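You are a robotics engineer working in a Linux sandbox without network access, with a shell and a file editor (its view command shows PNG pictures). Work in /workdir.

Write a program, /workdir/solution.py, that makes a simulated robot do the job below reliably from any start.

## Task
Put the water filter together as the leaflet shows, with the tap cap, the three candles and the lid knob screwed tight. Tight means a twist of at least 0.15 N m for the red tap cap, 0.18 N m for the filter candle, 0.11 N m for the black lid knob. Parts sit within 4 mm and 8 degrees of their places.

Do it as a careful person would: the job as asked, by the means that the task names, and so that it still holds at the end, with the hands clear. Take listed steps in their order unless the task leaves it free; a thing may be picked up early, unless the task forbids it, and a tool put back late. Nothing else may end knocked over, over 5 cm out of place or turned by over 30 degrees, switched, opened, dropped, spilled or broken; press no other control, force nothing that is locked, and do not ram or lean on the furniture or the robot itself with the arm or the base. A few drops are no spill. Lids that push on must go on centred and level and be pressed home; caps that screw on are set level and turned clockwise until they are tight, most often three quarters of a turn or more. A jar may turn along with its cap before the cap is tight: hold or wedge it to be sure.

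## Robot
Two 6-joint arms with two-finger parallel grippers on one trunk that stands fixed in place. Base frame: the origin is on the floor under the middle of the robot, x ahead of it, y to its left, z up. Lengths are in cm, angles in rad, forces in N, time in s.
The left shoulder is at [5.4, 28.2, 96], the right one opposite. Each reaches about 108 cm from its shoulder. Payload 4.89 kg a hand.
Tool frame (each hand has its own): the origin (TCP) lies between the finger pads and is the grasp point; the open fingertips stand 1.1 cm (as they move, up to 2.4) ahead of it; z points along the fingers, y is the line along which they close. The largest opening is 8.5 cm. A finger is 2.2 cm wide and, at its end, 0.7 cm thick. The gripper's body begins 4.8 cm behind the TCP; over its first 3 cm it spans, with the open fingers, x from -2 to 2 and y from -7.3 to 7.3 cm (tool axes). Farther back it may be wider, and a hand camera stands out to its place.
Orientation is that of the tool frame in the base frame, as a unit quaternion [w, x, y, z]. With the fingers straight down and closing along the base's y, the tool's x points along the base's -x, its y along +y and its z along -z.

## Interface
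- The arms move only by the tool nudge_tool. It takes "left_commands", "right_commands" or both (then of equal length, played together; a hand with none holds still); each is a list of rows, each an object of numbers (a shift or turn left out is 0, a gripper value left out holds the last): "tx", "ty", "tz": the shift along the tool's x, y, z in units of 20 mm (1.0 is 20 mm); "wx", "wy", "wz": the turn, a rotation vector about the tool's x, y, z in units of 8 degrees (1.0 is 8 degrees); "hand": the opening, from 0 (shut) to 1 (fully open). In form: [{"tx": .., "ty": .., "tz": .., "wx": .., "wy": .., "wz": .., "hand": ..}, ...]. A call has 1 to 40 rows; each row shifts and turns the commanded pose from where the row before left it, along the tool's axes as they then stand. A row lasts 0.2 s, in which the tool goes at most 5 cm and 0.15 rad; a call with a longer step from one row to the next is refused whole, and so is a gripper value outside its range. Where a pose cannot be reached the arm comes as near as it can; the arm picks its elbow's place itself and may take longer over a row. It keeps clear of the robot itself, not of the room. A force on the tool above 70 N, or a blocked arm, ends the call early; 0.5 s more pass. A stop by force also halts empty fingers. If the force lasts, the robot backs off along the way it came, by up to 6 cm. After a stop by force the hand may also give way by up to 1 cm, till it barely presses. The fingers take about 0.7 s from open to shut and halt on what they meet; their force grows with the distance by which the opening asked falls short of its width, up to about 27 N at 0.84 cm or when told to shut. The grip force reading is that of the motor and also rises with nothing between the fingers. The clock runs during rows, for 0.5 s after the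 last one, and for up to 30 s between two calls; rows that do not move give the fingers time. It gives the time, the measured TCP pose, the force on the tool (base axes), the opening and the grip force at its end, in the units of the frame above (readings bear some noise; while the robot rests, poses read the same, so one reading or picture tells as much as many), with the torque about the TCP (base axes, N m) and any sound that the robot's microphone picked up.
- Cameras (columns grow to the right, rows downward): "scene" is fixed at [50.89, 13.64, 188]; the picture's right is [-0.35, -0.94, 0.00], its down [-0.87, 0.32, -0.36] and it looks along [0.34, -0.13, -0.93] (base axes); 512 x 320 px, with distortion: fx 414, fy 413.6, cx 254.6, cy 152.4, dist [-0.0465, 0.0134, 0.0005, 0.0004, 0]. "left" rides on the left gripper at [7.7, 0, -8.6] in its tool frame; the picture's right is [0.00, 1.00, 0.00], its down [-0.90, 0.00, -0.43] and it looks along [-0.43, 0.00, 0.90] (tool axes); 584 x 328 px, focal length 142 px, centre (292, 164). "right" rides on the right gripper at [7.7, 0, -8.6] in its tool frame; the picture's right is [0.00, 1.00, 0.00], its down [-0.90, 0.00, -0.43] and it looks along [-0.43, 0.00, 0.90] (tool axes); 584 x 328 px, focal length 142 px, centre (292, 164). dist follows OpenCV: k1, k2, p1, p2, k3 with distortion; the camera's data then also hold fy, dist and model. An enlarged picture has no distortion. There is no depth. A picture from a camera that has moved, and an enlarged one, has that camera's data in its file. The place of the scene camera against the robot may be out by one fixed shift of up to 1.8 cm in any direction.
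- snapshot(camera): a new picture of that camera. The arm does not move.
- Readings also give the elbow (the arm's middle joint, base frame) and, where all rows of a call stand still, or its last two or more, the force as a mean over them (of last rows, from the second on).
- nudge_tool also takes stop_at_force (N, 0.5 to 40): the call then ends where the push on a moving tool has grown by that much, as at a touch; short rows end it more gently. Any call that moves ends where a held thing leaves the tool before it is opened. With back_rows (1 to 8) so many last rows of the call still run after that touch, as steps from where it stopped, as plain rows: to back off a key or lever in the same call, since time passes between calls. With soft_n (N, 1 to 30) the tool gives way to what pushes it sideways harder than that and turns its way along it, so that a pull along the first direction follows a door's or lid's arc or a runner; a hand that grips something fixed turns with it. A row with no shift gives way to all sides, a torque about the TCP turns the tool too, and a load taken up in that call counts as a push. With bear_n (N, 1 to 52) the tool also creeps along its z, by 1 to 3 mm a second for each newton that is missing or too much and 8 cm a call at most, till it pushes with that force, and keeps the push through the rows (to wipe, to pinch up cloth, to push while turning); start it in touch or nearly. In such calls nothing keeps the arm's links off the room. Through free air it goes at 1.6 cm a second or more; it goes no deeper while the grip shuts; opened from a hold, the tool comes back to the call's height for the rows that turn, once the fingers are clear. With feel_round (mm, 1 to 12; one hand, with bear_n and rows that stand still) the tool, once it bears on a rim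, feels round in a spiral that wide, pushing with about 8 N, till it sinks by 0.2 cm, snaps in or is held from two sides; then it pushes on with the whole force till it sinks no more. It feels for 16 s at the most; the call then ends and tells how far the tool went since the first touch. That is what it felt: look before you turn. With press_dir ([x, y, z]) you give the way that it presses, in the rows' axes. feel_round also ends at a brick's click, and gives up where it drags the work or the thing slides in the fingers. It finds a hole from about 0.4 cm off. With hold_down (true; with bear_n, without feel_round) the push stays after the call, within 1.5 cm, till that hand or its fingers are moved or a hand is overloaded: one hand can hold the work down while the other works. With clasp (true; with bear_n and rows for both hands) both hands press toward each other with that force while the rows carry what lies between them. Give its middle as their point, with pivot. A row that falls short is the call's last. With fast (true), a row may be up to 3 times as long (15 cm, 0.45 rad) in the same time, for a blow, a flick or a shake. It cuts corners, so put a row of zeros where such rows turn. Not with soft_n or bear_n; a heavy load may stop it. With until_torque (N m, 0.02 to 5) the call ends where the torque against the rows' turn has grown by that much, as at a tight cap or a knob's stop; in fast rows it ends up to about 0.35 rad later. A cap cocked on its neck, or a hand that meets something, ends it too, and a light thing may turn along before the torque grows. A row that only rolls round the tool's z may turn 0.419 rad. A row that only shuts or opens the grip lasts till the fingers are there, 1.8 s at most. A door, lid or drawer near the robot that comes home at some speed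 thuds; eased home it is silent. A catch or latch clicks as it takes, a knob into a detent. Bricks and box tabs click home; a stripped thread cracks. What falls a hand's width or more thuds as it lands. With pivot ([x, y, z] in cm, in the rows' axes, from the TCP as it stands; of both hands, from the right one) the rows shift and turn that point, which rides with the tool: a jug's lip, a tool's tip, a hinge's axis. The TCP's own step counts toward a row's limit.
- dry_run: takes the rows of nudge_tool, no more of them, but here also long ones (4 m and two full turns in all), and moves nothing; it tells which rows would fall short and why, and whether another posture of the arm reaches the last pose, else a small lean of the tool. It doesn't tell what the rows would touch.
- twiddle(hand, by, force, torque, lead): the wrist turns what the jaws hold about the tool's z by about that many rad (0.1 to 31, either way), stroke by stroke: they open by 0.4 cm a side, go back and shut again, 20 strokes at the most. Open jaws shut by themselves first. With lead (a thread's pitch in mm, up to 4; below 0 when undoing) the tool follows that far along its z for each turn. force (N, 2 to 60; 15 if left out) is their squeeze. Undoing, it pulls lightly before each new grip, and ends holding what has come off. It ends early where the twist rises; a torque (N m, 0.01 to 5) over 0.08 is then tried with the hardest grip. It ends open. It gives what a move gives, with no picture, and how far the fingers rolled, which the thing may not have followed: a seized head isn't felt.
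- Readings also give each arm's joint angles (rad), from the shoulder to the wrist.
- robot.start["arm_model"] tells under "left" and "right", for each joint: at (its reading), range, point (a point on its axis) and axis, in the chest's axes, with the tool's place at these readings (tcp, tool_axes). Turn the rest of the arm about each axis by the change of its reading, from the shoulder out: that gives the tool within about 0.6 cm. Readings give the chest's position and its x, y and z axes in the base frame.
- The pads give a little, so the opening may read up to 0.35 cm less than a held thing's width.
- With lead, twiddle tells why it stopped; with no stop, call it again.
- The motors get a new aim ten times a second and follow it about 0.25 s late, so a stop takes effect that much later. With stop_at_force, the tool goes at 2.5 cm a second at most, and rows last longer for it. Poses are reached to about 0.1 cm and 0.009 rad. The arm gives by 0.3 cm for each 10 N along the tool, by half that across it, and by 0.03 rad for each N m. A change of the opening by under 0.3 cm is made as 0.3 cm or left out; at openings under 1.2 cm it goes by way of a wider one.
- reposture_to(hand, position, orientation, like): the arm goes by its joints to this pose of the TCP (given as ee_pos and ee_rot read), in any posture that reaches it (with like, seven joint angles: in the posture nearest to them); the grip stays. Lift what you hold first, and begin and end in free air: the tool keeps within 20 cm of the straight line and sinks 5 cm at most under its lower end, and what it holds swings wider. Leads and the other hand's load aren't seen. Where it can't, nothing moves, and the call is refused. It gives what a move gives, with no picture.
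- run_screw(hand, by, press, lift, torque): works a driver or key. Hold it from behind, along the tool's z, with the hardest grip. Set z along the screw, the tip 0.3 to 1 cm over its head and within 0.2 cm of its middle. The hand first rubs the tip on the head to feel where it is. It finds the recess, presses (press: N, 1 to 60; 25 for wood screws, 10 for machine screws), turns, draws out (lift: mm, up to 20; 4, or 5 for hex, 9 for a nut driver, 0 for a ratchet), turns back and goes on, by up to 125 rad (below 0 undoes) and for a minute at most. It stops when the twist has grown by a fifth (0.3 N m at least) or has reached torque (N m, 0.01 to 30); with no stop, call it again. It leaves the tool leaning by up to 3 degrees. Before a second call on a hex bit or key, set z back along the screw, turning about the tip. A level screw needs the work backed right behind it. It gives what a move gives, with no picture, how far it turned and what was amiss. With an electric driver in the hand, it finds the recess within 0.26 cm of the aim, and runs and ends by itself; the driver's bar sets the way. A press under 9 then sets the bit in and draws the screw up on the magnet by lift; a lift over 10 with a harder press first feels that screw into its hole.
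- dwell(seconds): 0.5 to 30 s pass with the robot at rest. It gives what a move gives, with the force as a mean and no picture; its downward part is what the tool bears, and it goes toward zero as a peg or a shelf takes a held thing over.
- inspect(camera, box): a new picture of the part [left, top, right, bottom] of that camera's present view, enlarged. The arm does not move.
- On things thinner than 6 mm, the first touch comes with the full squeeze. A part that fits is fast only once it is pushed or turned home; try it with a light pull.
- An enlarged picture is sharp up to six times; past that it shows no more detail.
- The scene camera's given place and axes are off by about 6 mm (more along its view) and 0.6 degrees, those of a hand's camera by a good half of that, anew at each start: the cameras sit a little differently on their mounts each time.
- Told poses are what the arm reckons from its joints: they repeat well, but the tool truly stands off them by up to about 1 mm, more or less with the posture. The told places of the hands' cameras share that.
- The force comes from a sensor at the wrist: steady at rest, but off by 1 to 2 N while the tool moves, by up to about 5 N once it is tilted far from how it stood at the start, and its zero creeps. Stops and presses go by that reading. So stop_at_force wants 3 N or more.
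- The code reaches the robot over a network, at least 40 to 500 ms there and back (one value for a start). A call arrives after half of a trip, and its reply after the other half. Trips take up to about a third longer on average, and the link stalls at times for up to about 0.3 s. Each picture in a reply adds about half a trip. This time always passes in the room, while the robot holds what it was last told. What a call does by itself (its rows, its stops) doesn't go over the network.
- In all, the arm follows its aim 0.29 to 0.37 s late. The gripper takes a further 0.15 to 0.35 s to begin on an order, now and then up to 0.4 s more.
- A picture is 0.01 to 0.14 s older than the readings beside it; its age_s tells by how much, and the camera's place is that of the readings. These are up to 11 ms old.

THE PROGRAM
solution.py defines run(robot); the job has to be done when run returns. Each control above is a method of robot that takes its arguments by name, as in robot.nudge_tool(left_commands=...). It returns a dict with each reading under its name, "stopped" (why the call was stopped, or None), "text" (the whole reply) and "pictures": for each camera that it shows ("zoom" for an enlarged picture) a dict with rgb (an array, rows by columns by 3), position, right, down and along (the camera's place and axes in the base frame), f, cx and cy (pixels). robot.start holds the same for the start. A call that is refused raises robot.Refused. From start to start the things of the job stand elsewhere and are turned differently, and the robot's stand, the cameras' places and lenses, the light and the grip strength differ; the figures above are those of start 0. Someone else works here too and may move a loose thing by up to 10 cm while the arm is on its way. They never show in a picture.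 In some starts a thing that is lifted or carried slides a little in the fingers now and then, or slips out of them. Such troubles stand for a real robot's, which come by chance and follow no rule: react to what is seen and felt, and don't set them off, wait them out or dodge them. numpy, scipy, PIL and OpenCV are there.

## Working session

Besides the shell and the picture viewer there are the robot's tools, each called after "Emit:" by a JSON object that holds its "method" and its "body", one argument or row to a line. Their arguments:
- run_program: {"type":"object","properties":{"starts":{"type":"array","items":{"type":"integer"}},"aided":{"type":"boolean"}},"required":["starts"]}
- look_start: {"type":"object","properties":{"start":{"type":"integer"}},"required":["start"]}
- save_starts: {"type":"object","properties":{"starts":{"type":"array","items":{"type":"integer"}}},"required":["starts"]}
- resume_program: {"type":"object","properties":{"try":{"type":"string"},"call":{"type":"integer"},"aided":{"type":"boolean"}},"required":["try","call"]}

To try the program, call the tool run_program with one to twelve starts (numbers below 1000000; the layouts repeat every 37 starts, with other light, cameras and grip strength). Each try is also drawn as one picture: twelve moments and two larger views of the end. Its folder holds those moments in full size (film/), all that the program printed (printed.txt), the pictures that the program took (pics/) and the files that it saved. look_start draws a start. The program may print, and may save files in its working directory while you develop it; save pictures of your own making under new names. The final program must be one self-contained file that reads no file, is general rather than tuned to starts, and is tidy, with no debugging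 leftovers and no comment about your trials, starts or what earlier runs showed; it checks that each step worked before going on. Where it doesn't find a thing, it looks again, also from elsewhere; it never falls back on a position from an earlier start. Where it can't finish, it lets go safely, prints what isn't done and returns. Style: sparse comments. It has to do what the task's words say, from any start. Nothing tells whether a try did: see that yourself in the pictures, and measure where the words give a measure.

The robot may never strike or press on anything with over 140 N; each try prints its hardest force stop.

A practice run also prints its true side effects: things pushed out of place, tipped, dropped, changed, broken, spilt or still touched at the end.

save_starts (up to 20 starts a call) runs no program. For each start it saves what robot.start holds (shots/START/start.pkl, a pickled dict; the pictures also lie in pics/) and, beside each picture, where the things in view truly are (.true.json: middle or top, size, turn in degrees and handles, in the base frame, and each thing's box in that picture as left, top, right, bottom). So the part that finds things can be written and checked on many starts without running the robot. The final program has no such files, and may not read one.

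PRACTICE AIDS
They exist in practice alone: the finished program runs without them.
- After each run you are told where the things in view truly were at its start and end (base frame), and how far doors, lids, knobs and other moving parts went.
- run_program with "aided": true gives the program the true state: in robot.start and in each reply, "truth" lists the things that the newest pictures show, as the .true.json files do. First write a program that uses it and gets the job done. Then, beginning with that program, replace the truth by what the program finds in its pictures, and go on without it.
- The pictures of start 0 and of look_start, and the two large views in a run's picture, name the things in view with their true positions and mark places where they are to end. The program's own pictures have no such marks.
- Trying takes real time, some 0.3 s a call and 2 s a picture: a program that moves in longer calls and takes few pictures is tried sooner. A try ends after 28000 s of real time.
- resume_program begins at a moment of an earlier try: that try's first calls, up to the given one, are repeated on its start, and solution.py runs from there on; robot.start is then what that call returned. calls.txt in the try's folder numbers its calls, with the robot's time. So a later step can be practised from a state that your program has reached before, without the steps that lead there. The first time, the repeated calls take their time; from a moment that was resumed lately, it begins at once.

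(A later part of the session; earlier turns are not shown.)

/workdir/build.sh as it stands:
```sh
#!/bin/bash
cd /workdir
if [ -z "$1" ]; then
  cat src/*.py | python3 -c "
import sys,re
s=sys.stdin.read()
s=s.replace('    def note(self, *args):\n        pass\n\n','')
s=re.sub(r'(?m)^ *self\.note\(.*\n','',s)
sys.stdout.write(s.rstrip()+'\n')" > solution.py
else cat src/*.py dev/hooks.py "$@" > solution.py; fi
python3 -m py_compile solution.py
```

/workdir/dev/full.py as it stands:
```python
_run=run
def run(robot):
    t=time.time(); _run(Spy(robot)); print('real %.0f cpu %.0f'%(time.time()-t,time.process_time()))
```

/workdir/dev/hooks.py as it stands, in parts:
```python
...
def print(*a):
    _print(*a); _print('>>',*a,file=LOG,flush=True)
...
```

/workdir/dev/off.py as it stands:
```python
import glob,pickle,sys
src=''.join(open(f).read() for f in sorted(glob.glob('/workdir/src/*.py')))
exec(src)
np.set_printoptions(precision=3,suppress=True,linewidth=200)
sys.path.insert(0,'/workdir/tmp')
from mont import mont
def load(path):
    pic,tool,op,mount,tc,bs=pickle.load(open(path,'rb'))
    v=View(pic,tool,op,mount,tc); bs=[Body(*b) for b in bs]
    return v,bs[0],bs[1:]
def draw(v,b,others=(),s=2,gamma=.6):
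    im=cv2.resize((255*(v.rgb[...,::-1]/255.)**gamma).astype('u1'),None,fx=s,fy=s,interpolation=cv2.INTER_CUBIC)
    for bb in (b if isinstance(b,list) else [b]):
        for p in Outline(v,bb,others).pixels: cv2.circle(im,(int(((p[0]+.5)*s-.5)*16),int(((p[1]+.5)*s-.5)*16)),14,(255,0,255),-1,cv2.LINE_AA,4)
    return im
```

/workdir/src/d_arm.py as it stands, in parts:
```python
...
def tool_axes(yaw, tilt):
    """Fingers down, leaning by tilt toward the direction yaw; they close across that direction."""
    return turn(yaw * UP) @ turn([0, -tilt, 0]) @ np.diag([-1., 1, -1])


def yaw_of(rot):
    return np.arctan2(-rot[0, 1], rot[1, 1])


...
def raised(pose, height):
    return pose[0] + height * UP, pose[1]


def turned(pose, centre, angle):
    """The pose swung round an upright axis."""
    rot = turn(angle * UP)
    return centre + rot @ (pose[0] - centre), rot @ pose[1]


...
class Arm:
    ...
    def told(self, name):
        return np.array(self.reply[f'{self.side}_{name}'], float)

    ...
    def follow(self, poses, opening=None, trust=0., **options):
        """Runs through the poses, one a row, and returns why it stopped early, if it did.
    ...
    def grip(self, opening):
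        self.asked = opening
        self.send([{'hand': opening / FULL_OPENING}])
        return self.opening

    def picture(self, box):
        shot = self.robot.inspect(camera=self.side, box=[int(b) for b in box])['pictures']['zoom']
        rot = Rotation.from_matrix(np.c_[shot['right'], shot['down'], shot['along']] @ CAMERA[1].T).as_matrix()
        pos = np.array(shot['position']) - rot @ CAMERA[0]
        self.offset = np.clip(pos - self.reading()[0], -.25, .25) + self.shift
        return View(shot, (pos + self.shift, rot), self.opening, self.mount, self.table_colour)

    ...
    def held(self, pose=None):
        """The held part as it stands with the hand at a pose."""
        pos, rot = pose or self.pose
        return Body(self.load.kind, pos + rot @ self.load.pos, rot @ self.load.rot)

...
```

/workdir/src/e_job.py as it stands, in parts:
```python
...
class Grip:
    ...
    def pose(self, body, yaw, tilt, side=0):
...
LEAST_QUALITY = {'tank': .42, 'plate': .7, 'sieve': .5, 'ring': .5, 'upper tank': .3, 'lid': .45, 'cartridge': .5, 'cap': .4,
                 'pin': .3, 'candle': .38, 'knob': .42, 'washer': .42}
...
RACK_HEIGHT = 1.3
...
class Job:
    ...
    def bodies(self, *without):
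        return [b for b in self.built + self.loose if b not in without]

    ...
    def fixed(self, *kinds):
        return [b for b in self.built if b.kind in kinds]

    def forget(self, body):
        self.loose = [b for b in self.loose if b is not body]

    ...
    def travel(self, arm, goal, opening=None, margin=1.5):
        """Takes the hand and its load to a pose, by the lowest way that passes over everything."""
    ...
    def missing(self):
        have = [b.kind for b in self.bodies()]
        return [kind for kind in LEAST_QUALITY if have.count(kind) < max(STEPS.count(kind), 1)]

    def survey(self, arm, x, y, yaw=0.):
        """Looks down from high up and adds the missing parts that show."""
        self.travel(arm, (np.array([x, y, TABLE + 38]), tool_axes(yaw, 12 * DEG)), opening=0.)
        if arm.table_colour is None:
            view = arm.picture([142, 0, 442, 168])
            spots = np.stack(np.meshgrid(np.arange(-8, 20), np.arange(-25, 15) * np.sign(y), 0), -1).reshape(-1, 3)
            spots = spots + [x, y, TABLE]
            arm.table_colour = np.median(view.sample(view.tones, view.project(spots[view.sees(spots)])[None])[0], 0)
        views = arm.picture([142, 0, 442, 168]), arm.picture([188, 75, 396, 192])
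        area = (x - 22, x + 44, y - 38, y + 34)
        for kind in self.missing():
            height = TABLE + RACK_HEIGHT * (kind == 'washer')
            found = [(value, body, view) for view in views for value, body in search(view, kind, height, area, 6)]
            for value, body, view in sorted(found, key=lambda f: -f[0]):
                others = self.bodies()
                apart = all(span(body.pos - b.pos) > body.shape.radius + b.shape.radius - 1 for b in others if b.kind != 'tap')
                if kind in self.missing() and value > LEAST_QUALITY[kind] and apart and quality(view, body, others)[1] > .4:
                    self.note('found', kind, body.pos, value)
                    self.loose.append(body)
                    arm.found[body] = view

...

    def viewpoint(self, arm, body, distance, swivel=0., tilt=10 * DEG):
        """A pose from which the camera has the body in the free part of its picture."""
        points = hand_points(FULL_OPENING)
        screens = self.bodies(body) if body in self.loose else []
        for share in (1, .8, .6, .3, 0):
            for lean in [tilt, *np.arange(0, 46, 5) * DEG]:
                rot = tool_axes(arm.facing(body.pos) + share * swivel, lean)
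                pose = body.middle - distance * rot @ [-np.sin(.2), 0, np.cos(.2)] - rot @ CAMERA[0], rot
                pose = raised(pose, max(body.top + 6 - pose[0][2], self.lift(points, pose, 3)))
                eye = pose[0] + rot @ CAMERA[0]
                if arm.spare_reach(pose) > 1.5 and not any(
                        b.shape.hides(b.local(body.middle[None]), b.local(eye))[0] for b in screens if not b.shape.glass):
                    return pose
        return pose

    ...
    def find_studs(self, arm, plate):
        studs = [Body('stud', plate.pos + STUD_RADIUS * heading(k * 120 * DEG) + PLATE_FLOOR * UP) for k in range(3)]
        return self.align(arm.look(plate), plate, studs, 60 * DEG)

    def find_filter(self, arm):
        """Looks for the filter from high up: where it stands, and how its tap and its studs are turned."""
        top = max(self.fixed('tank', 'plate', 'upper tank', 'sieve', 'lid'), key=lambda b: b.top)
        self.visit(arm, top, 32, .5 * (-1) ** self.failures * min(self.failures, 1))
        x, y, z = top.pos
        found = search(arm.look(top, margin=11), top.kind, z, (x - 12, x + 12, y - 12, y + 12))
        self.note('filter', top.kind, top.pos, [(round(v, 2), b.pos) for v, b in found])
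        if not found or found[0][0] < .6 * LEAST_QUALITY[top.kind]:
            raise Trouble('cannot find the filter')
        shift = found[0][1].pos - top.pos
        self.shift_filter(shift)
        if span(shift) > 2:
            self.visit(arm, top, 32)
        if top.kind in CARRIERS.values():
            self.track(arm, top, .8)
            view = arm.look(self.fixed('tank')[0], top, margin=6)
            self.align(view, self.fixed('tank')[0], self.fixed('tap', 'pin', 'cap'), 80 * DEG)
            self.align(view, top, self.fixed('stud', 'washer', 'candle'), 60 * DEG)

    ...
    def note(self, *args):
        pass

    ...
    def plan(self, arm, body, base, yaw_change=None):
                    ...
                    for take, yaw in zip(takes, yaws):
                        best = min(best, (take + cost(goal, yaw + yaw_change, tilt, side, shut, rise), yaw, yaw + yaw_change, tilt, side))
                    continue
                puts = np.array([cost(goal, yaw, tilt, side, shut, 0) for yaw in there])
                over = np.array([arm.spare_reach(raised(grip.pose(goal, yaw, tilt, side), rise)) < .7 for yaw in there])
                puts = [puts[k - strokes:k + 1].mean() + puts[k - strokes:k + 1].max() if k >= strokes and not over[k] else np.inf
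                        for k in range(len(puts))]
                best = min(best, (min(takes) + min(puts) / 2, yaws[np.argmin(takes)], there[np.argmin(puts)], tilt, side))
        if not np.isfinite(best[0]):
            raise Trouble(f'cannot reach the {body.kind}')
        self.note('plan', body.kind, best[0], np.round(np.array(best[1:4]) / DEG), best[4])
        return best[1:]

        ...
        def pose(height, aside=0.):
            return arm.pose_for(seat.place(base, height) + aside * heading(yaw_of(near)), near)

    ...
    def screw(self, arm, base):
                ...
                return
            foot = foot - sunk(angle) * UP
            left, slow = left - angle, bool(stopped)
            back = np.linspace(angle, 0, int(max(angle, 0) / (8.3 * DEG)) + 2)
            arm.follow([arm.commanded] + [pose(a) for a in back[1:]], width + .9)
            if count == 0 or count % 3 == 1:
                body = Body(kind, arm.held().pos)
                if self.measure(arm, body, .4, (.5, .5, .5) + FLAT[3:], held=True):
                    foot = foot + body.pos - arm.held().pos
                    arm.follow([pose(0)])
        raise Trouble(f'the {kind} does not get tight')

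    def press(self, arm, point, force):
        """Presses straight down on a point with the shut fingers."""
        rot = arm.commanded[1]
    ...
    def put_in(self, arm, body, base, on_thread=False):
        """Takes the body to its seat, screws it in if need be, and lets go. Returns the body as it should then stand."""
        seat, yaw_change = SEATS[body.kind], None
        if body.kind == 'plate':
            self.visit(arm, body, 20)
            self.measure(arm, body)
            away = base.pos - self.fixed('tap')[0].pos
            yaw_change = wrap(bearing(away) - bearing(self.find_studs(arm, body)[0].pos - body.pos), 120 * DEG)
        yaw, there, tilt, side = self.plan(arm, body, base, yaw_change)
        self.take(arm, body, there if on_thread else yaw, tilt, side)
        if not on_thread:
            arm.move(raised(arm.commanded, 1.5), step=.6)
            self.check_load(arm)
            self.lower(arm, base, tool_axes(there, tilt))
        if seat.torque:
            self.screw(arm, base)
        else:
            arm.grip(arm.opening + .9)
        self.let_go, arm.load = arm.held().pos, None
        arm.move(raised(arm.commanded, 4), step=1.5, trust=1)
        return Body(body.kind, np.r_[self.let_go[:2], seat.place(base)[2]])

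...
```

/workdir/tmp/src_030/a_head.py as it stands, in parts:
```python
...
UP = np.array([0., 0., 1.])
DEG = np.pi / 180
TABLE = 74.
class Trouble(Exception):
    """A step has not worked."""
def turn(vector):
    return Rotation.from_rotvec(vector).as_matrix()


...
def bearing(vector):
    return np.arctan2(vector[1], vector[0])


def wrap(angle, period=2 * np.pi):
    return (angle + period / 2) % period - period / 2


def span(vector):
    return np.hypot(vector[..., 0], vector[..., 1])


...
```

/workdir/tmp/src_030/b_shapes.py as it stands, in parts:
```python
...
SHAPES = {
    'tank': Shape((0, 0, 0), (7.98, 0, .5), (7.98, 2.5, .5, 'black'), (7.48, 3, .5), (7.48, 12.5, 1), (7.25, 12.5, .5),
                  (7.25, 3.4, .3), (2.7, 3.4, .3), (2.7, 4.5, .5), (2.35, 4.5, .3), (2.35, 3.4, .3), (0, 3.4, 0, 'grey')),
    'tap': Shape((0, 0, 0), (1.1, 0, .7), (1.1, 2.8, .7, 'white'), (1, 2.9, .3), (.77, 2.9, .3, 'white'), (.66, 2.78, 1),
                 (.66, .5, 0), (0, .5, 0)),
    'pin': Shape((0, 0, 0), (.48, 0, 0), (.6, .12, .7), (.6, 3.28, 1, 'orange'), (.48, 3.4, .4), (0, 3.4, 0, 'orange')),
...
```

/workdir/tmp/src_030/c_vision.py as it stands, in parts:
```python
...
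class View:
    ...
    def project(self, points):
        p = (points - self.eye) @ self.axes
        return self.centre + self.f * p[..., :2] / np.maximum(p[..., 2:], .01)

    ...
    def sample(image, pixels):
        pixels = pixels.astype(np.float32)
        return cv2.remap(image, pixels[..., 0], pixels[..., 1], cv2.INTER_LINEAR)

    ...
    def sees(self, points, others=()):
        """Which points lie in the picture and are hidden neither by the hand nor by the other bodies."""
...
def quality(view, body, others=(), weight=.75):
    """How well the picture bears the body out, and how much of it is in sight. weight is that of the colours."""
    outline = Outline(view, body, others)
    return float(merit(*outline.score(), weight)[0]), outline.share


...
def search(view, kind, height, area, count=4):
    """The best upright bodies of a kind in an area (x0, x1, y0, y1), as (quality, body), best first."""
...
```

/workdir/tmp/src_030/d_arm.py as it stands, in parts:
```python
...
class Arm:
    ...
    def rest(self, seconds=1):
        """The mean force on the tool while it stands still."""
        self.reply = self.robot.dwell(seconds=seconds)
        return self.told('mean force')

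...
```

```bash
cd /workdir && python3 - <<'E'
p='src/e_job.py'; s=open(p).read()
old=s[s.index("    def survey(self"):s.index("    def viewpoint(self")]
new='''    def survey(self, arm, x, y, yaw):
        """Looks down from high up. Returns what may be the missing parts, as (quality, body, view, arm)."""
        self.travel(arm, (np.array([x, y, TABLE + 38]), tool_axes(yaw, 12 * DEG)), opening=0.)
        if arm.table_colour is None:
            view = arm.picture([142, 0, 442, 168])
            spots = np.stack(np.meshgrid(np.arange(-8, 20), np.arange(-25, 15) * np.sign(y), 0), -1).reshape(-1, 3)
            spots = spots + [x, y, TABLE]
            arm.table_colour = np.median(view.sample(view.tones, view.project(spots[view.sees(spots)])[None])[0], 0)
        views = arm.picture([142, 0, 442, 168]), arm.picture([188, 75, 396, 192])
        return [(value, body, view, arm) for kind in self.missing() for view in views
                for value, body in search(view, kind, TABLE + RACK_HEIGHT * (kind == 'washer'), (x - 22, x + 44, y - 38, y + 34), 6)]

    def find_all(self, first):
        """Surveys the table from one stand after another, until nothing is missing."""
        stands = [(72, -24, 0), (74, 24, 0), (82, -40, .5), (84, 38, -.3), (78, -8, -.5), (78, 8, .5)]
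        if first is self.left:
            stands[:2] = stands[1::-1]
        sightings = []
        for x, y, yaw in stands:
            if not self.missing():
                break
            doubt = 1 if sightings else 1.3
            sightings += self.survey(self.left if y > 0 else self.right, x, y, yaw)
            for value, body, view, arm in sorted(sightings, key=lambda s: (-s[1].shape.radius, -s[0])):
                others = self.bodies()
                if (body.kind in self.missing() and value > doubt * LEAST_QUALITY[body.kind] and quality(view, body, others)[1] > .4
                        and all(span(body.pos - b.pos) > body.shape.radius + b.shape.radius - 1 for b in others if b.kind != 'tap')):
                    self.note('found', body.kind, body.pos, value)
                    self.loose.append(body)
                    arm.found[body] = view

'''
s=s.replace(old,new)
s=s.replace('''        if not np.isfinite(best[0]):
            raise Trouble(f'cannot reach''','''        if not np.isfinite(best[0]):
            self.forget(body)
            raise Trouble(f'cannot reach''')
s=s.replace('''                    foot = foot + body.pos - arm.held().pos
                    arm.follow([pose(0)])
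''','''                    foot = foot + body.pos - arm.held().pos
                    if base.kind == 'stud':
                        centre = self.fixed('plate')[0].pos
                        foot = centre + turn(np.clip(self.plate_turn(foot - centre), -.05, .05) * UP) @ (foot - centre)
                    arm.follow([pose(0)])
''')
s=s.replace('''            away = base.pos - self.fixed('tap')[0].pos
            yaw_change = wrap(bearing(away) - bearing(self.find_studs(arm, body)[0].pos - body.pos), 120 * DEG)
''','''            yaw_change = self.plate_turn(self.find_studs(arm, body)[0].pos - body.pos)
''')
s=s.replace('''    def find_filter(self, arm):''','''    def plate_turn(self, spoke):
        """How far the plate has to turn for one stud to point away from the tap; spoke leads to any stud."""
        return wrap(bearing(self.fixed('tank')[0].pos - self.fixed('tap')[0].pos) - bearing(spoke), 120 * DEG)

    def find_filter(self, arm):''')
open(p,'w').write(s)
E
python3 - <<'E'
exec(open('/workdir/dev/off.py').read())
print(sorted(((round(SHAPES[k].radius,2),k) for k in LEAST_QUALITY),reverse=True))
E
cat > dev/tight.py <<'E'
_screw=Job.screw
def _sc(self,arm,base):
    _screw(self,arm,base)
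    if not os.getcwd().endswith(('start4','start8')): return
    kind=arm.load.kind; width=arm.opening
    arm.follow([arm.commanded]*2,trust=1); arm.rest(1); t0=arm.told('ft_torque'); f0=arm.told('mean force')
    arm.grip(0); start,centre=arm.commanded,arm.held(arm.commanded).pos
    down=.9 if kind=='knob' else .1
    out=[]
    for a in (0,.5,1,1.5,2,2.5,3,4,5,6,8,10,14,20):
        arm.follow([raised(turned(start,centre,a*DEG),-down)]*2); f=arm.rest(.5)-f0
        t=arm.told('ft_torque')-t0+np.cross((arm.pose[0]-centre)/100,f)
        out.append('%.1f:%.2f'%((yaw_of(arm.pose[1])-yaw_of(start[1]))/DEG,t[2]))
    print('undo',kind,'grip %.0f'%arm.told('finger_force'),' '.join(out))
    arm.follow([raised(turned(start,centre,a*DEG),-down) for a in np.arange(20,-20,-2.)],until_torque=.25)
    arm.grip(width)
Job.screw=_sc
E
./build.sh dev/tight.py dev/full.py
```

```text
[(np.float64(7.98), 'tank'), (np.float64(7.9), 'ring'), (np.float64(7.9), 'plate'), (np.float64(7.8), 'sieve'), (np.float64(7.8), 'lid'), (np.float64(7.5), 'upper tank'), (np.float64(2.25), 'cartridge'), (np.float64(1.8), 'candle'), (np.float64(1.6), 'washer'), (np.float64(1.6), 'knob'), (np.float64(1.55), 'cap'), (np.float64(0.6), 'pin')]
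```

Emit:
{"method": "run_program", "body": {
  "starts": [4,8,18,37,38,39,40,42,43,44,46,47]
}}

```text
start 4: the program ran to its end; ended at 1713 s after 784 calls; force stops 0; side effects: none; picture: runs/032_start4/film.png
truly, at the start (base frame, cm): steel lower tank middle [83.3, -3.4, 80.2], turned -94.0 degrees; orange valve pin middle [67.2, -1.9, 75.7], turned -61.0 degrees; mineral cartridge middle [74.0, -26.0, 77.4], turned -97.0 degrees; candle plate middle [93.4, 17.9, 75.6], turned -109.0 degrees; black washer middle [96.7, 39.3, 75.5], turned -66.0 degrees; black washer middle [90.8, 36.6, 75.5], turned -66.0 degrees; black washer middle [84.8, 33.9, 75.5], turned -66.0 degrees; yellow sealing ring middle [70.3, 36.8, 74.4], turned -89.0 degrees; clear upper tank middle [75.9, -42.0, 79.0], turned -85.0 degrees; blue sieve middle [95.1, -23.0, 74.9], turned -86.0 degrees; steel lid middle [69.7, 15.8, 76.1], turned -92.0 degrees; red tap cap middle [64.4, -17.7, 75.5], turned -115.0 degrees; filter candle middle [82.8, -17.3, 77.6], turned -80.0 degrees; filter candle middle [75.3, -16.8, 77.6], turned -86.0 degrees; filter candle middle [81.0, -24.9, 77.6], turned -118.0 degrees; black lid knob middle [95.4, -40.0, 75.2], turned -123.0 degrees
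truly, at the end (base frame, cm): steel lower tank middle [83.1, -3.3, 80.2], turned -94.0 degrees; orange valve pin middle [73.7, -2.6, 80.3], turned -61.0 degrees; mineral cartridge middle [85.7, -3.5, 80.8], turned -83.0 degrees; candle plate middle [85.7, -3.4, 87.3], turned -99.0 degrees; yellow sealing ring middle [85.7, -3.4, 87.4], turned 174.0 degrees; clear upper tank middle [85.7, -3.5, 92.9], turned -88.0 degrees; blue sieve middle [85.7, -3.5, 97.4], turned -74.0 degrees; steel lid middle [85.8, -3.5, 99.7], turned -111.0 degrees; red tap cap middle [73.7, -2.6, 81.0], turned -107.0 degrees; filter candle middle [83.2, -6.5, 91.1], turned -80.0 degrees; filter candle middle [89.7, -4.1, 91.1], turned -36.0 degrees; filter candle middle [84.3, 0.3, 91.1], turned -65.0 degrees; black lid knob middle [85.8, -3.5, 101.7], turned -47.0 degrees
undo cap grip 23 -0.2:-0.05 0.2:-0.05 0.7:-0.04 1.1:-0.06 1.5:-0.03 2.0:-0.05 2.7:-0.06 3.6:-0.04 4.6:-0.04 5.5:-0.04 7.6:-0.06 9.5:-0.04 13.8:-0.06 19.7:-0.05
undo candle grip 23 0.0:0.00 0.5:-0.07 1.0:-0.07 1.7:-0.07 2.1:-0.07 2.5:-0.07 3.1:-0.06 4.0:-0.07 5.0:-0.05 6.1:-0.05 8.1:-0.02 10.0:-0.04 14.2:-0.02 20.0:-0.02
undo candle grip 23 0.0:0.02 0.5:-0.02 1.0:-0.01 1.5:-0.05 2.0:-0.05 2.5:-0.06 2.8:0.03 3.8:-0.06 4.6:-0.06 5.5:-0.06 7.7:-0.17 9.5:-0.13 13.5:-0.12 19.8:-0.04
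undo candle grip 23 0.0:-0.02 0.3:-0.02 0.8:-0.07 1.1:-0.09 1.5:-0.04 2.1:-0.01 2.4:-0.01 3.7:-0.06 4.5:-0.11 5.2:-0.05 7.4:-0.15 9.7:-0.04 13.7:-0.02 19.8:-0.01
undo knob grip 23 0.0:0.04 0.3:-0.14 0.5:-0.11 1.3:-0.15 1.6:-0.15 2.2:-0.12 2.7:-0.03 3.8:-0.09 4.6:-0.10 5.9:-0.03 7.6:-0.14 9.8:-0.15 13.8:-0.12 19.7:-0.07
The filter is put together.
real 2799 cpu 45

start 8: the program ran to its end; ended at 1526 s after 786 calls; force stops 0; side effects: none; picture: runs/032_start8/film.png
truly, at the start (base frame, cm): steel lower tank middle [86.2, -3.3, 80.2], turned -88.0 degrees; orange valve pin middle [71.0, 0.1, 75.7], turned -70.0 degrees; mineral cartridge middle [68.1, -24.0, 77.4], turned -89.0 degrees; candle plate middle [100.0, 17.1, 75.6], turned -64.0 degrees; black washer middle [99.9, 33.8, 75.5], turned -90.0 degrees; black washer middle [93.4, 33.7, 75.5], turned -90.0 degrees; black washer middle [86.9, 33.7, 75.5], turned -90.0 degrees; yellow sealing ring middle [73.8, 38.3, 74.4], turned -94.0 degrees; clear upper tank middle [77.2, -42.4, 79.0], turned -84.0 degrees; blue sieve middle [93.6, -22.2, 74.9], turned -96.0 degrees; steel lid middle [78.2, 15.6, 76.1], turned -100.0 degrees; red tap cap middle [69.8, -16.2, 75.5], turned -118.0 degrees; filter candle middle [68.3, -4.7, 77.6], turned -102.0 degrees; filter candle middle [80.3, -17.7, 77.6], turned -85.0 degrees; filter candle middle [72.3, -30.3, 77.6], turned -94.0 degrees; black lid knob middle [90.7, -36.2, 75.2], turned -123.0 degrees
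truly, at the end (base frame, cm): steel lower tank middle [86.0, -3.3, 80.2], turned -88.0 degrees; orange valve pin middle [76.6, -3.7, 80.3], turned -87.0 degrees; mineral cartridge middle [88.6, -3.3, 80.8], turned -76.0 degrees; candle plate middle [88.4, -3.3, 87.3], turned -90.0 degrees; black washer middle [86.3, 0.1, 87.2], turned -150.0 degrees; black washer middle [86.4, -6.7, 87.2], turned -171.0 degrees; black washer middle [92.3, -3.4, 87.2], turned -88.0 degrees; yellow sealing ring middle [88.3, -3.3, 87.4], turned 167.0 degrees; clear upper tank middle [88.2, -3.4, 92.9], turned -116.0 degrees; blue sieve middle [88.1, -3.3, 97.4], turned -85.0 degrees; steel lid middle [88.2, -3.3, 99.7], turned -120.0 degrees; red tap cap middle [76.6, -3.7, 81.0], turned -52.0 degrees; filter candle middle [92.4, -3.3, 91.1], turned -61.0 degrees; filter candle middle [86.4, 0.2, 91.1], turned -35.0 degrees; filter candle middle [86.4, -6.8, 91.1], turned -1.0 degrees; black lid knob middle [88.2, -3.3, 101.7], turned -51.0 degrees
undo cap grip 23 0.0:-0.00 0.5:-0.03 1.0:-0.05 1.4:-0.03 2.0:-0.02 2.3:-0.02 2.8:-0.01 3.9:-0.03 4.8:0.00 5.8:-0.02 7.9:-0.04 10.0:-0.07 13.7:-0.00 20.0:-0.04
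undo candle grip 23 -0.0:0.04 0.4:-0.08 0.6:-0.11 1.4:-0.10 1.7:-0.10 2.1:-0.14 3.0:-0.08 3.8:-0.06 4.7:-0.09 5.8:-0.03 7.7:-0.02 9.9:0.01 13.9:-0.04 19.8:-0.04
undo candle grip 24 0.0:0.04 0.3:-0.09 0.7:-0.09 1.2:-0.08 1.8:-0.10 2.2:-0.05 2.7:-0.08 3.6:-0.09 4.7:-0.11 5.8:-0.10 7.9:-0.05 9.9:-0.04 13.9:-0.05 20.0:-0.06
undo candle grip 24 -0.0:-0.02 0.4:0.01 0.9:-0.09 1.4:0.02 1.8:-0.05 2.3:-0.08 2.7:-0.05 3.7:0.01 4.6:-0.03 5.5:-0.08 7.4:-0.10 9.7:-0.03 13.8:-0.04 19.8:-0.03
undo knob grip 23 -0.1:-0.02 0.2:-0.18 0.3:-0.18 1.1:-0.17 1.8:-0.19 2.0:-0.19 2.8:-0.16 3.5:-0.19 4.8:-0.20 5.4:-0.19 7.9:-0.17 9.8:-0.12 13.7:-0.14 19.7:-0.13
The filter is put together.
real 2651 cpu 45

start 18: the program ran to its end; ended at 1312 s after 625 calls; force stops 0; side effects: none; picture: runs/032_start18/film.png
truly, at the start (base frame, cm): steel lower tank middle [81.3, -2.9, 80.2], turned -87.0 degrees; orange valve pin middle [69.2, -18.7, 75.7], turned -112.0 degrees; mineral cartridge middle [72.2, -24.6, 77.4], turned -65.0 degrees; candle plate middle [96.3, 18.3, 75.6], turned -96.0 degrees; black washer middle [101.9, 34.1, 75.5], turned -94.0 degrees; black washer middle [95.5, 34.5, 75.5], turned -94.0 degrees; black washer middle [89.0, 35.0, 75.5], turned -94.0 degrees; yellow sealing ring middle [72.8, 36.6, 74.4], turned -102.0 degrees; clear upper tank middle [73.7, -45.1, 79.0], turned -105.0 degrees; blue sieve middle [94.6, -22.5, 74.9], turned -89.0 degrees; steel lid middle [69.1, 16.8, 76.1], turned -95.0 degrees; red tap cap middle [64.6, -14.2, 75.5], turned -101.0 degrees; filter candle middle [76.4, -15.0, 77.6], turned -80.0 degrees; filter candle middle [82.2, -18.6, 77.6], turned -109.0 degrees; filter candle middle [78.8, -26.7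, 77.6], turned -101.0 degrees; black lid knob middle [98.7, -37.4, 75.2], turned -76.0 degrees
truly, at the end (base frame, cm): steel lower tank middle [81.1, -2.9, 80.2], turned -87.0 degrees; orange valve pin middle [71.6, -3.4, 80.3], turned -40.0 degrees; mineral cartridge middle [83.7, -2.7, 80.8], turned -51.0 degrees; candle plate middle [83.5, -2.8, 87.3], turned -92.0 degrees; black washer middle [81.5, 0.7, 87.2], turned -153.0 degrees; black washer middle [81.4, -6.2, 87.2], turned -56.0 degrees; black washer middle [87.5, -3.0, 87.2], turned -93.0 degrees; yellow sealing ring middle [83.4, -2.8, 87.4], turned 159.0 degrees; clear upper tank middle [83.5, -2.9, 92.9], turned -93.0 degrees; blue sieve middle [83.4, -2.9, 97.4], turned -73.0 degrees; steel lid middle [83.3, -2.8, 99.7], turned -111.0 degrees; red tap cap middle [71.7, -3.4, 81.0], turned -86.0 degrees; filter candle middle [87.5, -2.9, 91.1], turned -32.0 degrees; filter candle middle [81.6, 0.7, 91.1], turned -83.0 degrees; filter candle middle [81.4, -6.2, 91.1], turned -50.0 degrees; black lid knob middle [83.3, -2.8, 101.7], turned 2.0 degrees
The filter is put together.
real 2026 cpu 43

start 37: the program ran to its end; ended at 1467 s after 624 calls; force stops 0; side effects: none; picture: runs/032_start37/film.png
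truly, at the start (base frame, cm): steel lower tank middle [85.5, -2.3, 80.2], turned -93.0 degrees; orange valve pin middle [68.8, -12.5, 75.7], turned -77.0 degrees; mineral cartridge middle [70.5, -31.2, 77.4], turned -113.0 degrees; candle plate middle [93.1, 17.5, 75.6], turned -85.0 degrees; black washer middle [105.7, 37.7, 75.5], turned -69.0 degrees; black washer middle [99.6, 35.4, 75.5], turned -69.0 degrees; black washer middle [93.5, 33.1, 75.5], turned -69.0 degrees; yellow sealing ring middle [73.3, 41.2, 74.4], turned -98.0 degrees; clear upper tank middle [75.5, -43.8, 79.0], turned -91.0 degrees; blue sieve middle [95.6, -20.2, 74.9], turned -90.0 degrees; steel lid middle [70.0, 17.1, 76.1], turned -87.0 degrees; red tap cap middle [66.9, -21.1, 75.5], turned -102.0 degrees; filter candle middle [73.8, -15.4, 77.6], turned -83.0 degrees; filter candle middle [82.9, -22.4, 77.6], turned -122.0 degrees; filter candle middle [75.5, -23.9, 77.6], turned -96.0 degrees; black lid knob middle [80.1, -32.7, 75.2], turned -90.0 degrees
truly, at the end (base frame, cm): steel lower tank middle [85.4, -2.2, 80.2], turned -94.0 degrees; orange valve pin middle [76.1, -1.6, 80.3], turned -60.0 degrees; mineral cartridge middle [88.0, -2.3, 80.8], turned -73.0 degrees; candle plate middle [88.0, -2.3, 87.3], turned -97.0 degrees; black washer middle [86.5, 1.4, 87.2], turned -152.0 degrees; black washer middle [92.0, -2.8, 87.2], turned -104.0 degrees; yellow sealing ring middle [88.0, -2.3, 87.4], turned 150.0 degrees; clear upper tank middle [88.1, -2.3, 92.9], turned -102.0 degrees; blue sieve middle [88.2, -2.4, 97.4], turned -76.0 degrees; steel lid middle [88.2, -2.4, 99.7], turned -94.0 degrees; red tap cap middle [76.0, -1.6, 81.0], turned -80.0 degrees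; filter candle middle [92.0, -2.8, 91.1], turned -36.0 degrees; filter candle middle [85.6, -5.5, 91.1], turned -75.0 degrees; filter candle middle [86.5, 1.4, 91.1], turned -54.0 degrees; black lid knob middle [88.2, -2.4, 101.7], turned -15.0 degrees
The filter is put together.
real 2208 cpu 44

start 38: the program ran to its end; ended at 1336 s after 623 calls; force stops 0; side effects: none; picture: runs/032_start38/film.png
truly, at the start (base frame, cm): steel lower tank middle [84.6, -2.7, 80.2], turned -91.0 degrees; orange valve pin middle [69.3, -10.8, 75.7], turned -69.0 degrees; mineral cartridge middle [67.4, -23.6, 77.4], turned -84.0 degrees; candle plate middle [93.5, 19.1, 75.6], turned -95.0 degrees; black washer middle [97.4, 34.0, 75.5], turned -86.0 degrees; black washer middle [90.9, 33.5, 75.5], turned -86.0 degrees; black washer middle [84.4, 32.9, 75.5], turned -86.0 degrees; yellow sealing ring middle [69.4, 36.0, 74.4], turned -93.0 degrees; clear upper tank middle [75.3, -45.3, 79.0], turned -89.0 degrees; blue sieve middle [94.1, -21.8, 74.9], turned -86.0 degrees; steel lid middle [72.3, 16.4, 76.1], turned -99.0 degrees; red tap cap middle [79.2, -23.7, 75.5], turned -119.0 degrees; filter candle middle [81.5, -15.4, 77.6], turned -94.0 degrees; filter candle middle [73.5, -20.6, 77.6], turned -84.0 degrees; filter candle middle [76.3, -31.3, 77.6], turned -112.0 degrees; black lid knob middle [91.6, -37.5, 75.2], turned -70.0 degrees
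truly, at the end (base frame, cm): steel lower tank middle [84.4, -2.8, 80.2], turned -90.0 degrees; orange valve pin middle [75.0, -2.8, 80.3], turned -61.0 degrees; mineral cartridge middle [87.0, -2.8, 80.8], turned -71.0 degrees; candle plate middle [86.8, -2.9, 87.3], turned -94.0 degrees; black washer middle [84.6, -6.2, 87.2], turned 173.0 degrees; black washer middle [85.1, 0.8, 87.2], turned -154.0 degrees; black washer middle [90.8, -3.2, 87.2], turned -94.0 degrees; yellow sealing ring middle [86.7, -2.9, 87.4], turned 170.0 degrees; clear upper tank middle [86.7, -2.9, 92.9], turned -109.0 degrees; blue sieve middle [86.6, -3.1, 97.4], turned -63.0 degrees; steel lid middle [86.5, -3.1, 99.7], turned -109.0 degrees; red tap cap middle [75.0, -2.8, 81.0], turned 162.0 degrees; filter candle middle [85.1, 0.7, 91.1], turned -59.0 degrees; filter candle middle [90.8, -3.2, 91.1], turned -32.0 degrees; filter candle middle [84.6, -6.2, 91.1], turned -7.0 degrees; black lid knob middle [86.5, -3.1, 101.7], turned 9.0 degrees
The filter is put together.
real 2051 cpu 44

start 39: the program ran to its end; ended at 1371 s after 624 calls; force stops 0; side effects: none; picture: runs/032_start39/film.png
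truly, at the start (base frame, cm): steel lower tank middle [83.3, -3.3, 80.2], turned -90.0 degrees; orange valve pin middle [62.9, -4.2, 75.7], turned -56.0 degrees; mineral cartridge middle [64.8, -24.1, 77.4], turned -66.0 degrees; candle plate middle [93.7, 18.5, 75.6], turned -100.0 degrees; black washer middle [103.6, 36.9, 75.5], turned -76.0 degrees; black washer middle [97.3, 35.3, 75.5], turned -76.0 degrees; black washer middle [91.0, 33.8, 75.5], turned -76.0 degrees; yellow sealing ring middle [75.9, 41.9, 74.4], turned -109.0 degrees; clear upper tank middle [71.4, -42.5, 79.0], turned -102.0 degrees; blue sieve middle [94.6, -23.4, 74.9], turned -91.0 degrees; steel lid middle [71.8, 15.4, 76.1], turned -92.0 degrees; red tap cap middle [66.9, -16.8, 75.5], turned -78.0 degrees; filter candle middle [81.9, -15.3, 77.6], turned -80.0 degrees; filter candle middle [77.4, -22.0, 77.6], turned -119.0 degrees; filter candle middle [74.5, -28.4, 77.6], turned -105.0 degrees; black lid knob middle [94.0, -37.1, 75.2], turned -61.0 degrees
truly, at the end (base frame, cm): steel lower tank middle [83.0, -3.4, 80.2], turned -90.0 degrees; orange valve pin middle [73.6, -3.5, 80.3], turned -57.0 degrees; mineral cartridge middle [85.6, -3.3, 80.8], turned -53.0 degrees; candle plate middle [85.4, -3.4, 87.3], turned -96.0 degrees; black washer middle [83.1, -6.8, 87.2], turned 171.0 degrees; black washer middle [83.8, 0.2, 87.2], turned -156.0 degrees; black washer middle [89.4, -3.8, 87.2], turned -90.0 degrees; yellow sealing ring middle [85.3, -3.4, 87.4], turned 149.0 degrees; clear upper tank middle [85.3, -3.5, 92.9], turned -103.0 degrees; blue sieve middle [85.3, -3.5, 97.4], turned -78.0 degrees; steel lid middle [85.3, -3.5, 99.7], turned -107.0 degrees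; red tap cap middle [73.6, -3.5, 81.0], turned -23.0 degrees; filter candle middle [83.8, 0.2, 91.1], turned -85.0 degrees; filter candle middle [83.1, -6.7, 91.1], turned -73.0 degrees; filter candle middle [89.4, -3.8, 91.1], turned -88.0 degrees; black lid knob middle [85.3, -3.5, 101.7], turned 7.0 degrees
The filter is put together.
real 2041 cpu 44

start 40: the program ran to its end; ended at 729 s after 354 calls; force stops 0; side effects: none; picture: runs/032_start40/film.png
truly, at the start (base frame, cm): steel lower tank middle [82.1, -3.0, 80.2], turned -94.0 degrees; orange valve pin middle [72.3, -14.7, 75.7], turned -70.0 degrees; mineral cartridge middle [71.7, -26.9, 77.4], turned -105.0 degrees; candle plate middle [89.9, 18.6, 75.6], turned -85.0 degrees; black washer middle [109.5, 34.5, 75.5], turned -82.0 degrees; black washer middle [103.1, 33.6, 75.5], turned -82.0 degrees; black washer middle [96.7, 32.6, 75.5], turned -82.0 degrees; yellow sealing ring middle [74.6, 39.7, 74.4], turned -81.0 degrees; clear upper tank middle [83.0, -48.2, 79.0], turned -78.0 degrees; blue sieve middle [91.9, -21.6, 74.9], turned -92.0 degrees; steel lid middle [69.6, 17.9, 76.1], turned -90.0 degrees; red tap cap middle [62.7, -10.3, 75.5], turned -95.0 degrees; filter candle middle [80.0, -16.4, 77.6], turned -74.0 degrees; filter candle middle [80.2, -24.1, 77.6], turned -76.0 degrees; filter candle middle [83.7, -33.5, 77.6], turned -107.0 degrees; black lid knob middle [94.2, -35.2, 75.2], turned -79.0 degrees
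truly, at the end (base frame, cm): steel lower tank middle [81.9, -3.1, 80.2], turned -96.0 degrees; orange valve pin middle [72.6, -2.2, 80.3], turned -57.0 degrees; mineral cartridge middle [84.5, -3.3, 80.8], turned -177.0 degrees; candle plate middle [84.5, -3.4, 87.3], turned -95.0 degrees; black washer middle [84.4, 8.5, 75.5], turned 33.0 degrees; black washer middle [82.8, 0.2, 87.2], turned -160.0 degrees; black washer middle [88.5, -3.8, 87.2], turned -101.0 degrees; yellow sealing ring middle [74.6, 39.7, 74.4], turned -81.0 degrees; clear upper tank middle [83.0, -48.2, 79.0], turned -78.0 degrees; blue sieve middle [91.9, -21.6, 74.9], turned -92.0 degrees; steel lid middle [69.6, 17.9, 76.1], turned -90.0 degrees; red tap cap middle [72.6, -2.2, 81.0], turned -99.0 degrees; filter candle middle [80.0, -16.4, 77.6], turned -74.0 degrees; filter candle middle [80.2, -24.1, 77.6], turned -76.0 degrees; filter candle middle [83.7, -33.5, 77.6], turned -107.0 degrees; black lid knob middle [94.2, -35.2, 75.2], turned -79.0 degrees
Setback: the cartridge is not where it was.
   [248 nudge_tool] heard: thud | stopped in row 16 (left hand): the held thing left the tool; the commanded pose is now the measured one
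Setback: stopped in row 16 (left hand): the held thing left the tool; the commanded pose is now the measured one.
Setback: cannot find the washer.
Setback: cannot find the washer.
Setback: cannot find the washer.
Setback: cannot find the washer.
Stopped: cannot find the washer. Not done: washer, candle, candle, candle, ring, upper tank, sieve, lid, knob.
real 718 cpu 44

start 42: the program ran to its end; ended at 1546 s after 642 calls; force stops 0; side effects: none; picture: runs/032_start42/film.png
truly, at the start (base frame, cm): steel lower tank middle [83.9, -3.6, 80.2], turned -92.0 degrees; orange valve pin middle [67.8, -7.7, 75.7], turned -109.0 degrees; mineral cartridge middle [69.6, -26.3, 77.4], turned -93.0 degrees; candle plate middle [97.9, 16.6, 75.6], turned -101.0 degrees; black washer middle [100.3, 36.8, 75.5], turned -81.0 degrees; black washer middle [93.9, 35.8, 75.5], turned -81.0 degrees; black washer middle [87.4, 34.8, 75.5], turned -81.0 degrees; yellow sealing ring middle [72.7, 39.3, 74.4], turned -107.0 degrees; clear upper tank middle [72.2, -41.3, 79.0], turned -86.0 degrees; blue sieve middle [94.8, -21.5, 74.9], turned -90.0 degrees; steel lid middle [78.2, 16.3, 76.1], turned -93.0 degrees; red tap cap middle [68.2, -16.6, 75.5], turned -107.0 degrees; filter candle middle [74.0, -16.0, 77.6], turned -89.0 degrees; filter candle middle [82.0, -17.4, 77.6], turned -85.0 degrees; filter candle middle [77.2, -25.4, 77.6], turned -72.0 degrees; black lid knob middle [91.1, -40.2, 75.2], turned -89.0 degrees
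truly, at the end (base frame, cm): steel lower tank middle [83.9, -3.6, 80.2], turned -92.0 degrees; orange valve pin middle [74.5, -3.2, 80.3], turned -118.0 degrees; mineral cartridge middle [86.4, -3.6, 80.8], turned -59.0 degrees; candle plate middle [86.5, -3.6, 87.3], turned -96.0 degrees; black washer middle [84.2, -6.9, 87.2], turned 173.0 degrees; black washer middle [84.9, 0.0, 87.2], turned -151.0 degrees; black washer middle [90.5, -4.1, 87.2], turned -93.0 degrees; yellow sealing ring middle [86.4, -3.6, 87.4], turned 153.0 degrees; clear upper tank middle [86.5, -3.7, 92.9], turned -99.0 degrees; blue sieve middle [86.6, -3.6, 97.4], turned -79.0 degrees; steel lid middle [86.6, -3.5, 99.7], turned -103.0 degrees; red tap cap middle [74.5, -3.2, 81.0], turned -71.0 degrees; filter candle middle [90.5, -4.0, 91.1], turned -41.0 degrees; filter candle middle [84.2, -6.9, 91.1], turned -63.0 degrees; filter candle middle [84.8, 0.0, 91.1], turned -20.0 degrees; black lid knob middle [86.6, -3.5, 101.7], turned -4.0 degrees
   [172 nudge_tool] stopped in row 9 (left hand): the held thing left the tool; the commanded pose is now the measured one
Setback: stopped in row 9 (left hand): the held thing left the tool; the commanded pose is now the measured one.
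The filter is put together.
real 2151 cpu 47

start 43: the program ran to its end; ended at 1294 s after 623 calls; force stops 0; side effects: none; picture: runs/032_start43/film.png
truly, at the start (base frame, cm): steel lower tank middle [82.4, -3.2, 80.2], turned -88.0 degrees; orange valve pin middle [74.5, -18.1, 75.7], turned -119.0 degrees; mineral cartridge middle [65.0, -27.4, 77.4], turned -92.0 degrees; candle plate middle [91.1, 17.5, 75.6], turned -95.0 degrees; black washer middle [97.3, 32.4, 75.5], turned -88.0 degrees; black washer middle [90.8, 32.2, 75.5], turned -88.0 degrees; black washer middle [84.3, 31.9, 75.5], turned -88.0 degrees; yellow sealing ring middle [70.8, 38.7, 74.4], turned -85.0 degrees; clear upper tank middle [70.6, -44.2, 79.0], turned -71.0 degrees; blue sieve middle [96.7, -23.6, 74.9], turned -88.0 degrees; steel lid middle [70.9, 15.5, 76.1], turned -87.0 degrees; red tap cap middle [62.5, -13.3, 75.5], turned -80.0 degrees; filter candle middle [82.6, -15.0, 77.6], turned -93.0 degrees; filter candle middle [74.8, -25.3, 77.6], turned -93.0 degrees; filter candle middle [81.5, -30.7, 77.6], turned -80.0 degrees; black lid knob middle [94.3, -39.0, 75.2], turned -62.0 degrees
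truly, at the end (base frame, cm): steel lower tank middle [82.1, -3.3, 80.2], turned -88.0 degrees; orange valve pin middle [72.7, -3.6, 80.3], turned -139.0 degrees; mineral cartridge middle [84.7, -3.2, 80.8], turned -75.0 degrees; candle plate middle [84.5, -3.3, 87.3], turned -93.0 degrees; black washer middle [82.7, 0.3, 87.2], turned -154.0 degrees; black washer middle [82.3, -6.6, 87.2], turned 179.0 degrees; black washer middle [88.4, -3.4, 87.2], turned -94.0 degrees; yellow sealing ring middle [84.4, -3.3, 87.4], turned 175.0 degrees; clear upper tank middle [84.4, -3.3, 92.9], turned -70.0 degrees; blue sieve middle [84.4, -3.3, 97.4], turned -74.0 degrees; steel lid middle [84.4, -3.4, 99.7], turned -96.0 degrees; red tap cap middle [72.7, -3.6, 81.0], turned -69.0 degrees; filter candle middle [82.7, 0.3, 91.1], turned -110.0 degrees; filter candle middle [88.5, -3.5, 91.1], turned -40.0 degrees; filter candle middle [82.3, -6.6, 91.1], turned -26.0 degrees; black lid knob middle [84.4, -3.4, 101.7], turned 21.0 degrees
The filter is put together.
real 1992 cpu 44

start 44: the program ran to its end; ended at 1176 s after 481 calls; force stops 0; side effects: none; picture: runs/032_start44/film.png
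truly, at the start (base frame, cm): steel lower tank middle [85.3, -3.0, 80.2], turned -96.0 degrees; orange valve pin middle [71.7, -14.5, 75.7], turned -98.0 degrees; mineral cartridge middle [65.2, -26.4, 77.4], turned -124.0 degrees; candle plate middle [94.6, 17.8, 75.6], turned -98.0 degrees; black washer middle [107.7, 32.2, 75.5], turned -105.0 degrees; black washer middle [101.4, 33.9, 75.5], turned -105.0 degrees; black washer middle [95.1, 35.5, 75.5], turned -105.0 degrees; yellow sealing ring middle [74.5, 38.6, 74.4], turned -109.0 degrees; clear upper tank middle [81.4, -48.5, 79.0], turned -98.0 degrees; blue sieve middle [96.5, -24.3, 74.9], turned -92.0 degrees; steel lid middle [69.6, 17.6, 76.1], turned -89.0 degrees; red tap cap middle [70.8, -5.9, 75.5], turned -90.0 degrees; filter candle middle [77.6, -15.9, 77.6], turned -88.0 degrees; filter candle middle [73.5, -25.2, 77.6], turned -82.0 degrees; filter candle middle [82.1, -32.4, 77.6], turned -88.0 degrees; black lid knob middle [87.9, -36.0, 75.2], turned -67.0 degrees
truly, at the end (base frame, cm): steel lower tank middle [85.1, -2.9, 80.2], turned -95.0 degrees; orange valve pin middle [75.7, -2.1, 80.3], turned -85.0 degrees; mineral cartridge middle [87.7, -3.1, 80.8], turned -109.0 degrees; candle plate middle [87.5, -3.2, 87.3], turned -98.0 degrees; black washer middle [84.9, -6.3, 87.2], turned -56.0 degrees; black washer middle [85.9, 0.6, 87.2], turned -168.0 degrees; black washer middle [91.4, -3.7, 87.2], turned -102.0 degrees; yellow sealing ring middle [74.5, 38.6, 74.4], turned -109.0 degrees; clear upper tank middle [81.4, -48.5, 79.0], turned -98.0 degrees; blue sieve middle [96.5, -24.3, 74.9], turned -92.0 degrees; steel lid middle [69.6, 17.6, 76.1], turned -89.0 degrees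; red tap cap middle [75.7, -2.1, 81.0], turned -79.0 degrees; filter candle middle [86.0, 0.5, 91.1], turned -38.0 degrees; filter candle middle [91.4, -3.7, 91.1], turned -25.0 degrees; filter candle middle [82.8, -21.8, 75.8], turned 13.0 degrees; black lid knob middle [87.9, -36.0, 75.2], turned -67.0 degrees
   [406 nudge_tool] stopped in row 6 (right hand): the held thing left the tool; the commanded pose is now the measured one
Setback: stopped in row 6 (right hand): the held thing left the tool; the commanded pose is now the measured one.
Setback: cannot reach the candle.
Setback: cannot reach the candle.
Setback: cannot find the candle.
Setback: cannot reach the candle.
Stopped: cannot reach the candle. Not done: candle, ring, upper tank, sieve, lid, knob.
real 1465 cpu 45

start 46: the program ran to its end; ended at 1564 s after 628 calls; force stops 0; side effects: none; picture: runs/032_start46/film.png
truly, at the start (base frame, cm): steel lower tank middle [83.6, -3.1, 80.2], turned -86.0 degrees; orange valve pin middle [66.9, -9.8, 75.7], turned -65.0 degrees; mineral cartridge middle [68.6, -30.2, 77.4], turned -61.0 degrees; candle plate middle [91.9, 20.2, 75.6], turned -93.0 degrees; black washer middle [104.7, 35.1, 75.5], turned -90.0 degrees; black washer middle [98.2, 35.0, 75.5], turned -90.0 degrees; black washer middle [91.7, 35.0, 75.5], turned -90.0 degrees; yellow sealing ring middle [74.4, 40.2, 74.4], turned -93.0 degrees; clear upper tank middle [76.7, -44.3, 79.0], turned -84.0 degrees; blue sieve middle [97.0, -24.5, 74.9], turned -89.0 degrees; steel lid middle [69.6, 17.0, 76.1], turned -88.0 degrees; red tap cap middle [75.1, -16.4, 75.5], turned -52.0 degrees; filter candle middle [81.9, -16.6, 77.6], turned -70.0 degrees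; filter candle middle [76.1, -24.1, 77.6], turned -82.0 degrees; filter candle middle [83.4, -29.6, 77.6], turned -92.0 degrees; black lid knob middle [91.2, -38.1, 75.2], turned -104.0 degrees
truly, at the end (base frame, cm): steel lower tank middle [83.4, -3.1, 80.2], turned -86.0 degrees; orange valve pin middle [74.1, -3.8, 80.3], turned -59.0 degrees; mineral cartridge middle [86.0, -2.9, 80.8], turned -42.0 degrees; candle plate middle [85.9, -3.1, 87.3], turned -90.0 degrees; black washer middle [83.9, 0.3, 87.2], turned -144.0 degrees; black washer middle [83.9, -6.6, 87.2], turned 171.0 degrees; black washer middle [89.9, -3.1, 87.2], turned -95.0 degrees; yellow sealing ring middle [85.8, -3.1, 87.4], turned 166.0 degrees; clear upper tank middle [85.9, -3.1, 92.9], turned -99.0 degrees; blue sieve middle [85.8, -3.2, 97.4], turned -74.0 degrees; steel lid middle [85.7, -3.2, 99.7], turned -107.0 degrees; red tap cap middle [74.0, -3.8, 81.0], turned 7.0 degrees; filter candle middle [83.9, -6.6, 91.1], turned -56.0 degrees; filter candle middle [89.9, -3.1, 91.1], turned -27.0 degrees; filter candle middle [83.9, 0.4, 91.1], turned -26.0 degrees; black lid knob middle [85.7, -3.2, 101.7], turned -21.0 degrees
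Setback: the upper tank is not where it was.
The filter is put together.
real 2226 cpu 45

start 47: the program ran to its end; ended at 1278 s after 619 calls; force stops 0; side effects: none; picture: runs/032_start47/film.png
truly, at the start (base frame, cm): steel lower tank middle [81.4, -2.0, 80.2], turned -93.0 degrees; orange valve pin middle [62.9, -9.2, 75.7], turned -91.0 degrees; mineral cartridge middle [65.6, -22.1, 77.4], turned -62.0 degrees; candle plate middle [92.4, 18.1, 75.6], turned -109.0 degrees; black washer middle [97.9, 36.3, 75.5], turned -77.0 degrees; black washer middle [91.6, 34.8, 75.5], turned -77.0 degrees; black washer middle [85.2, 33.3, 75.5], turned -77.0 degrees; yellow sealing ring middle [71.7, 40.9, 74.4], turned -89.0 degrees; clear upper tank middle [71.3, -45.4, 79.0], turned -106.0 degrees; blue sieve middle [95.3, -24.2, 74.9], turned -91.0 degrees; steel lid middle [69.7, 17.0, 76.1], turned -99.0 degrees; red tap cap middle [65.4, -3.9, 75.5], turned -67.0 degrees; filter candle middle [75.8, -15.8, 77.6], turned -109.0 degrees; filter candle middle [79.2, -23.7, 77.6], turned -114.0 degrees; filter candle middle [72.6, -21.8, 77.6], turned -91.0 degrees; black lid knob middle [87.2, -39.7, 75.2], turned -86.0 degrees
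truly, at the end (base frame, cm): steel lower tank middle [81.2, -1.9, 80.2], turned -93.0 degrees; orange valve pin middle [71.8, -1.5, 80.3], turned -88.0 degrees; mineral cartridge middle [83.8, -2.1, 80.8], turned -50.0 degrees; candle plate middle [83.8, -2.1, 87.3], turned -96.0 degrees; black washer middle [81.5, -5.4, 87.2], turned -46.0 degrees; black washer middle [82.3, 1.5, 87.2], turned -152.0 degrees; black washer middle [87.8, -2.5, 87.2], turned -93.0 degrees; yellow sealing ring middle [83.7, -2.2, 87.4], turned 159.0 degrees; clear upper tank middle [83.8, -2.1, 92.9], turned -94.0 degrees; blue sieve middle [83.8, -2.2, 97.4], turned -76.0 degrees; steel lid middle [84.0, -2.1, 99.7], turned -119.0 degrees; red tap cap middle [71.8, -1.5, 81.0], turned -55.0 degrees; filter candle middle [82.2, 1.6, 91.1], turned -59.0 degrees; filter candle middle [81.5, -5.3, 91.1], turned -64.0 degrees; filter candle middle [87.8, -2.5, 91.1], turned -36.0 degrees; black lid knob middle [84.0, -2.1, 101.7], turned -2.0 degrees
The filter is put together.
real 1943 cpu 43
```

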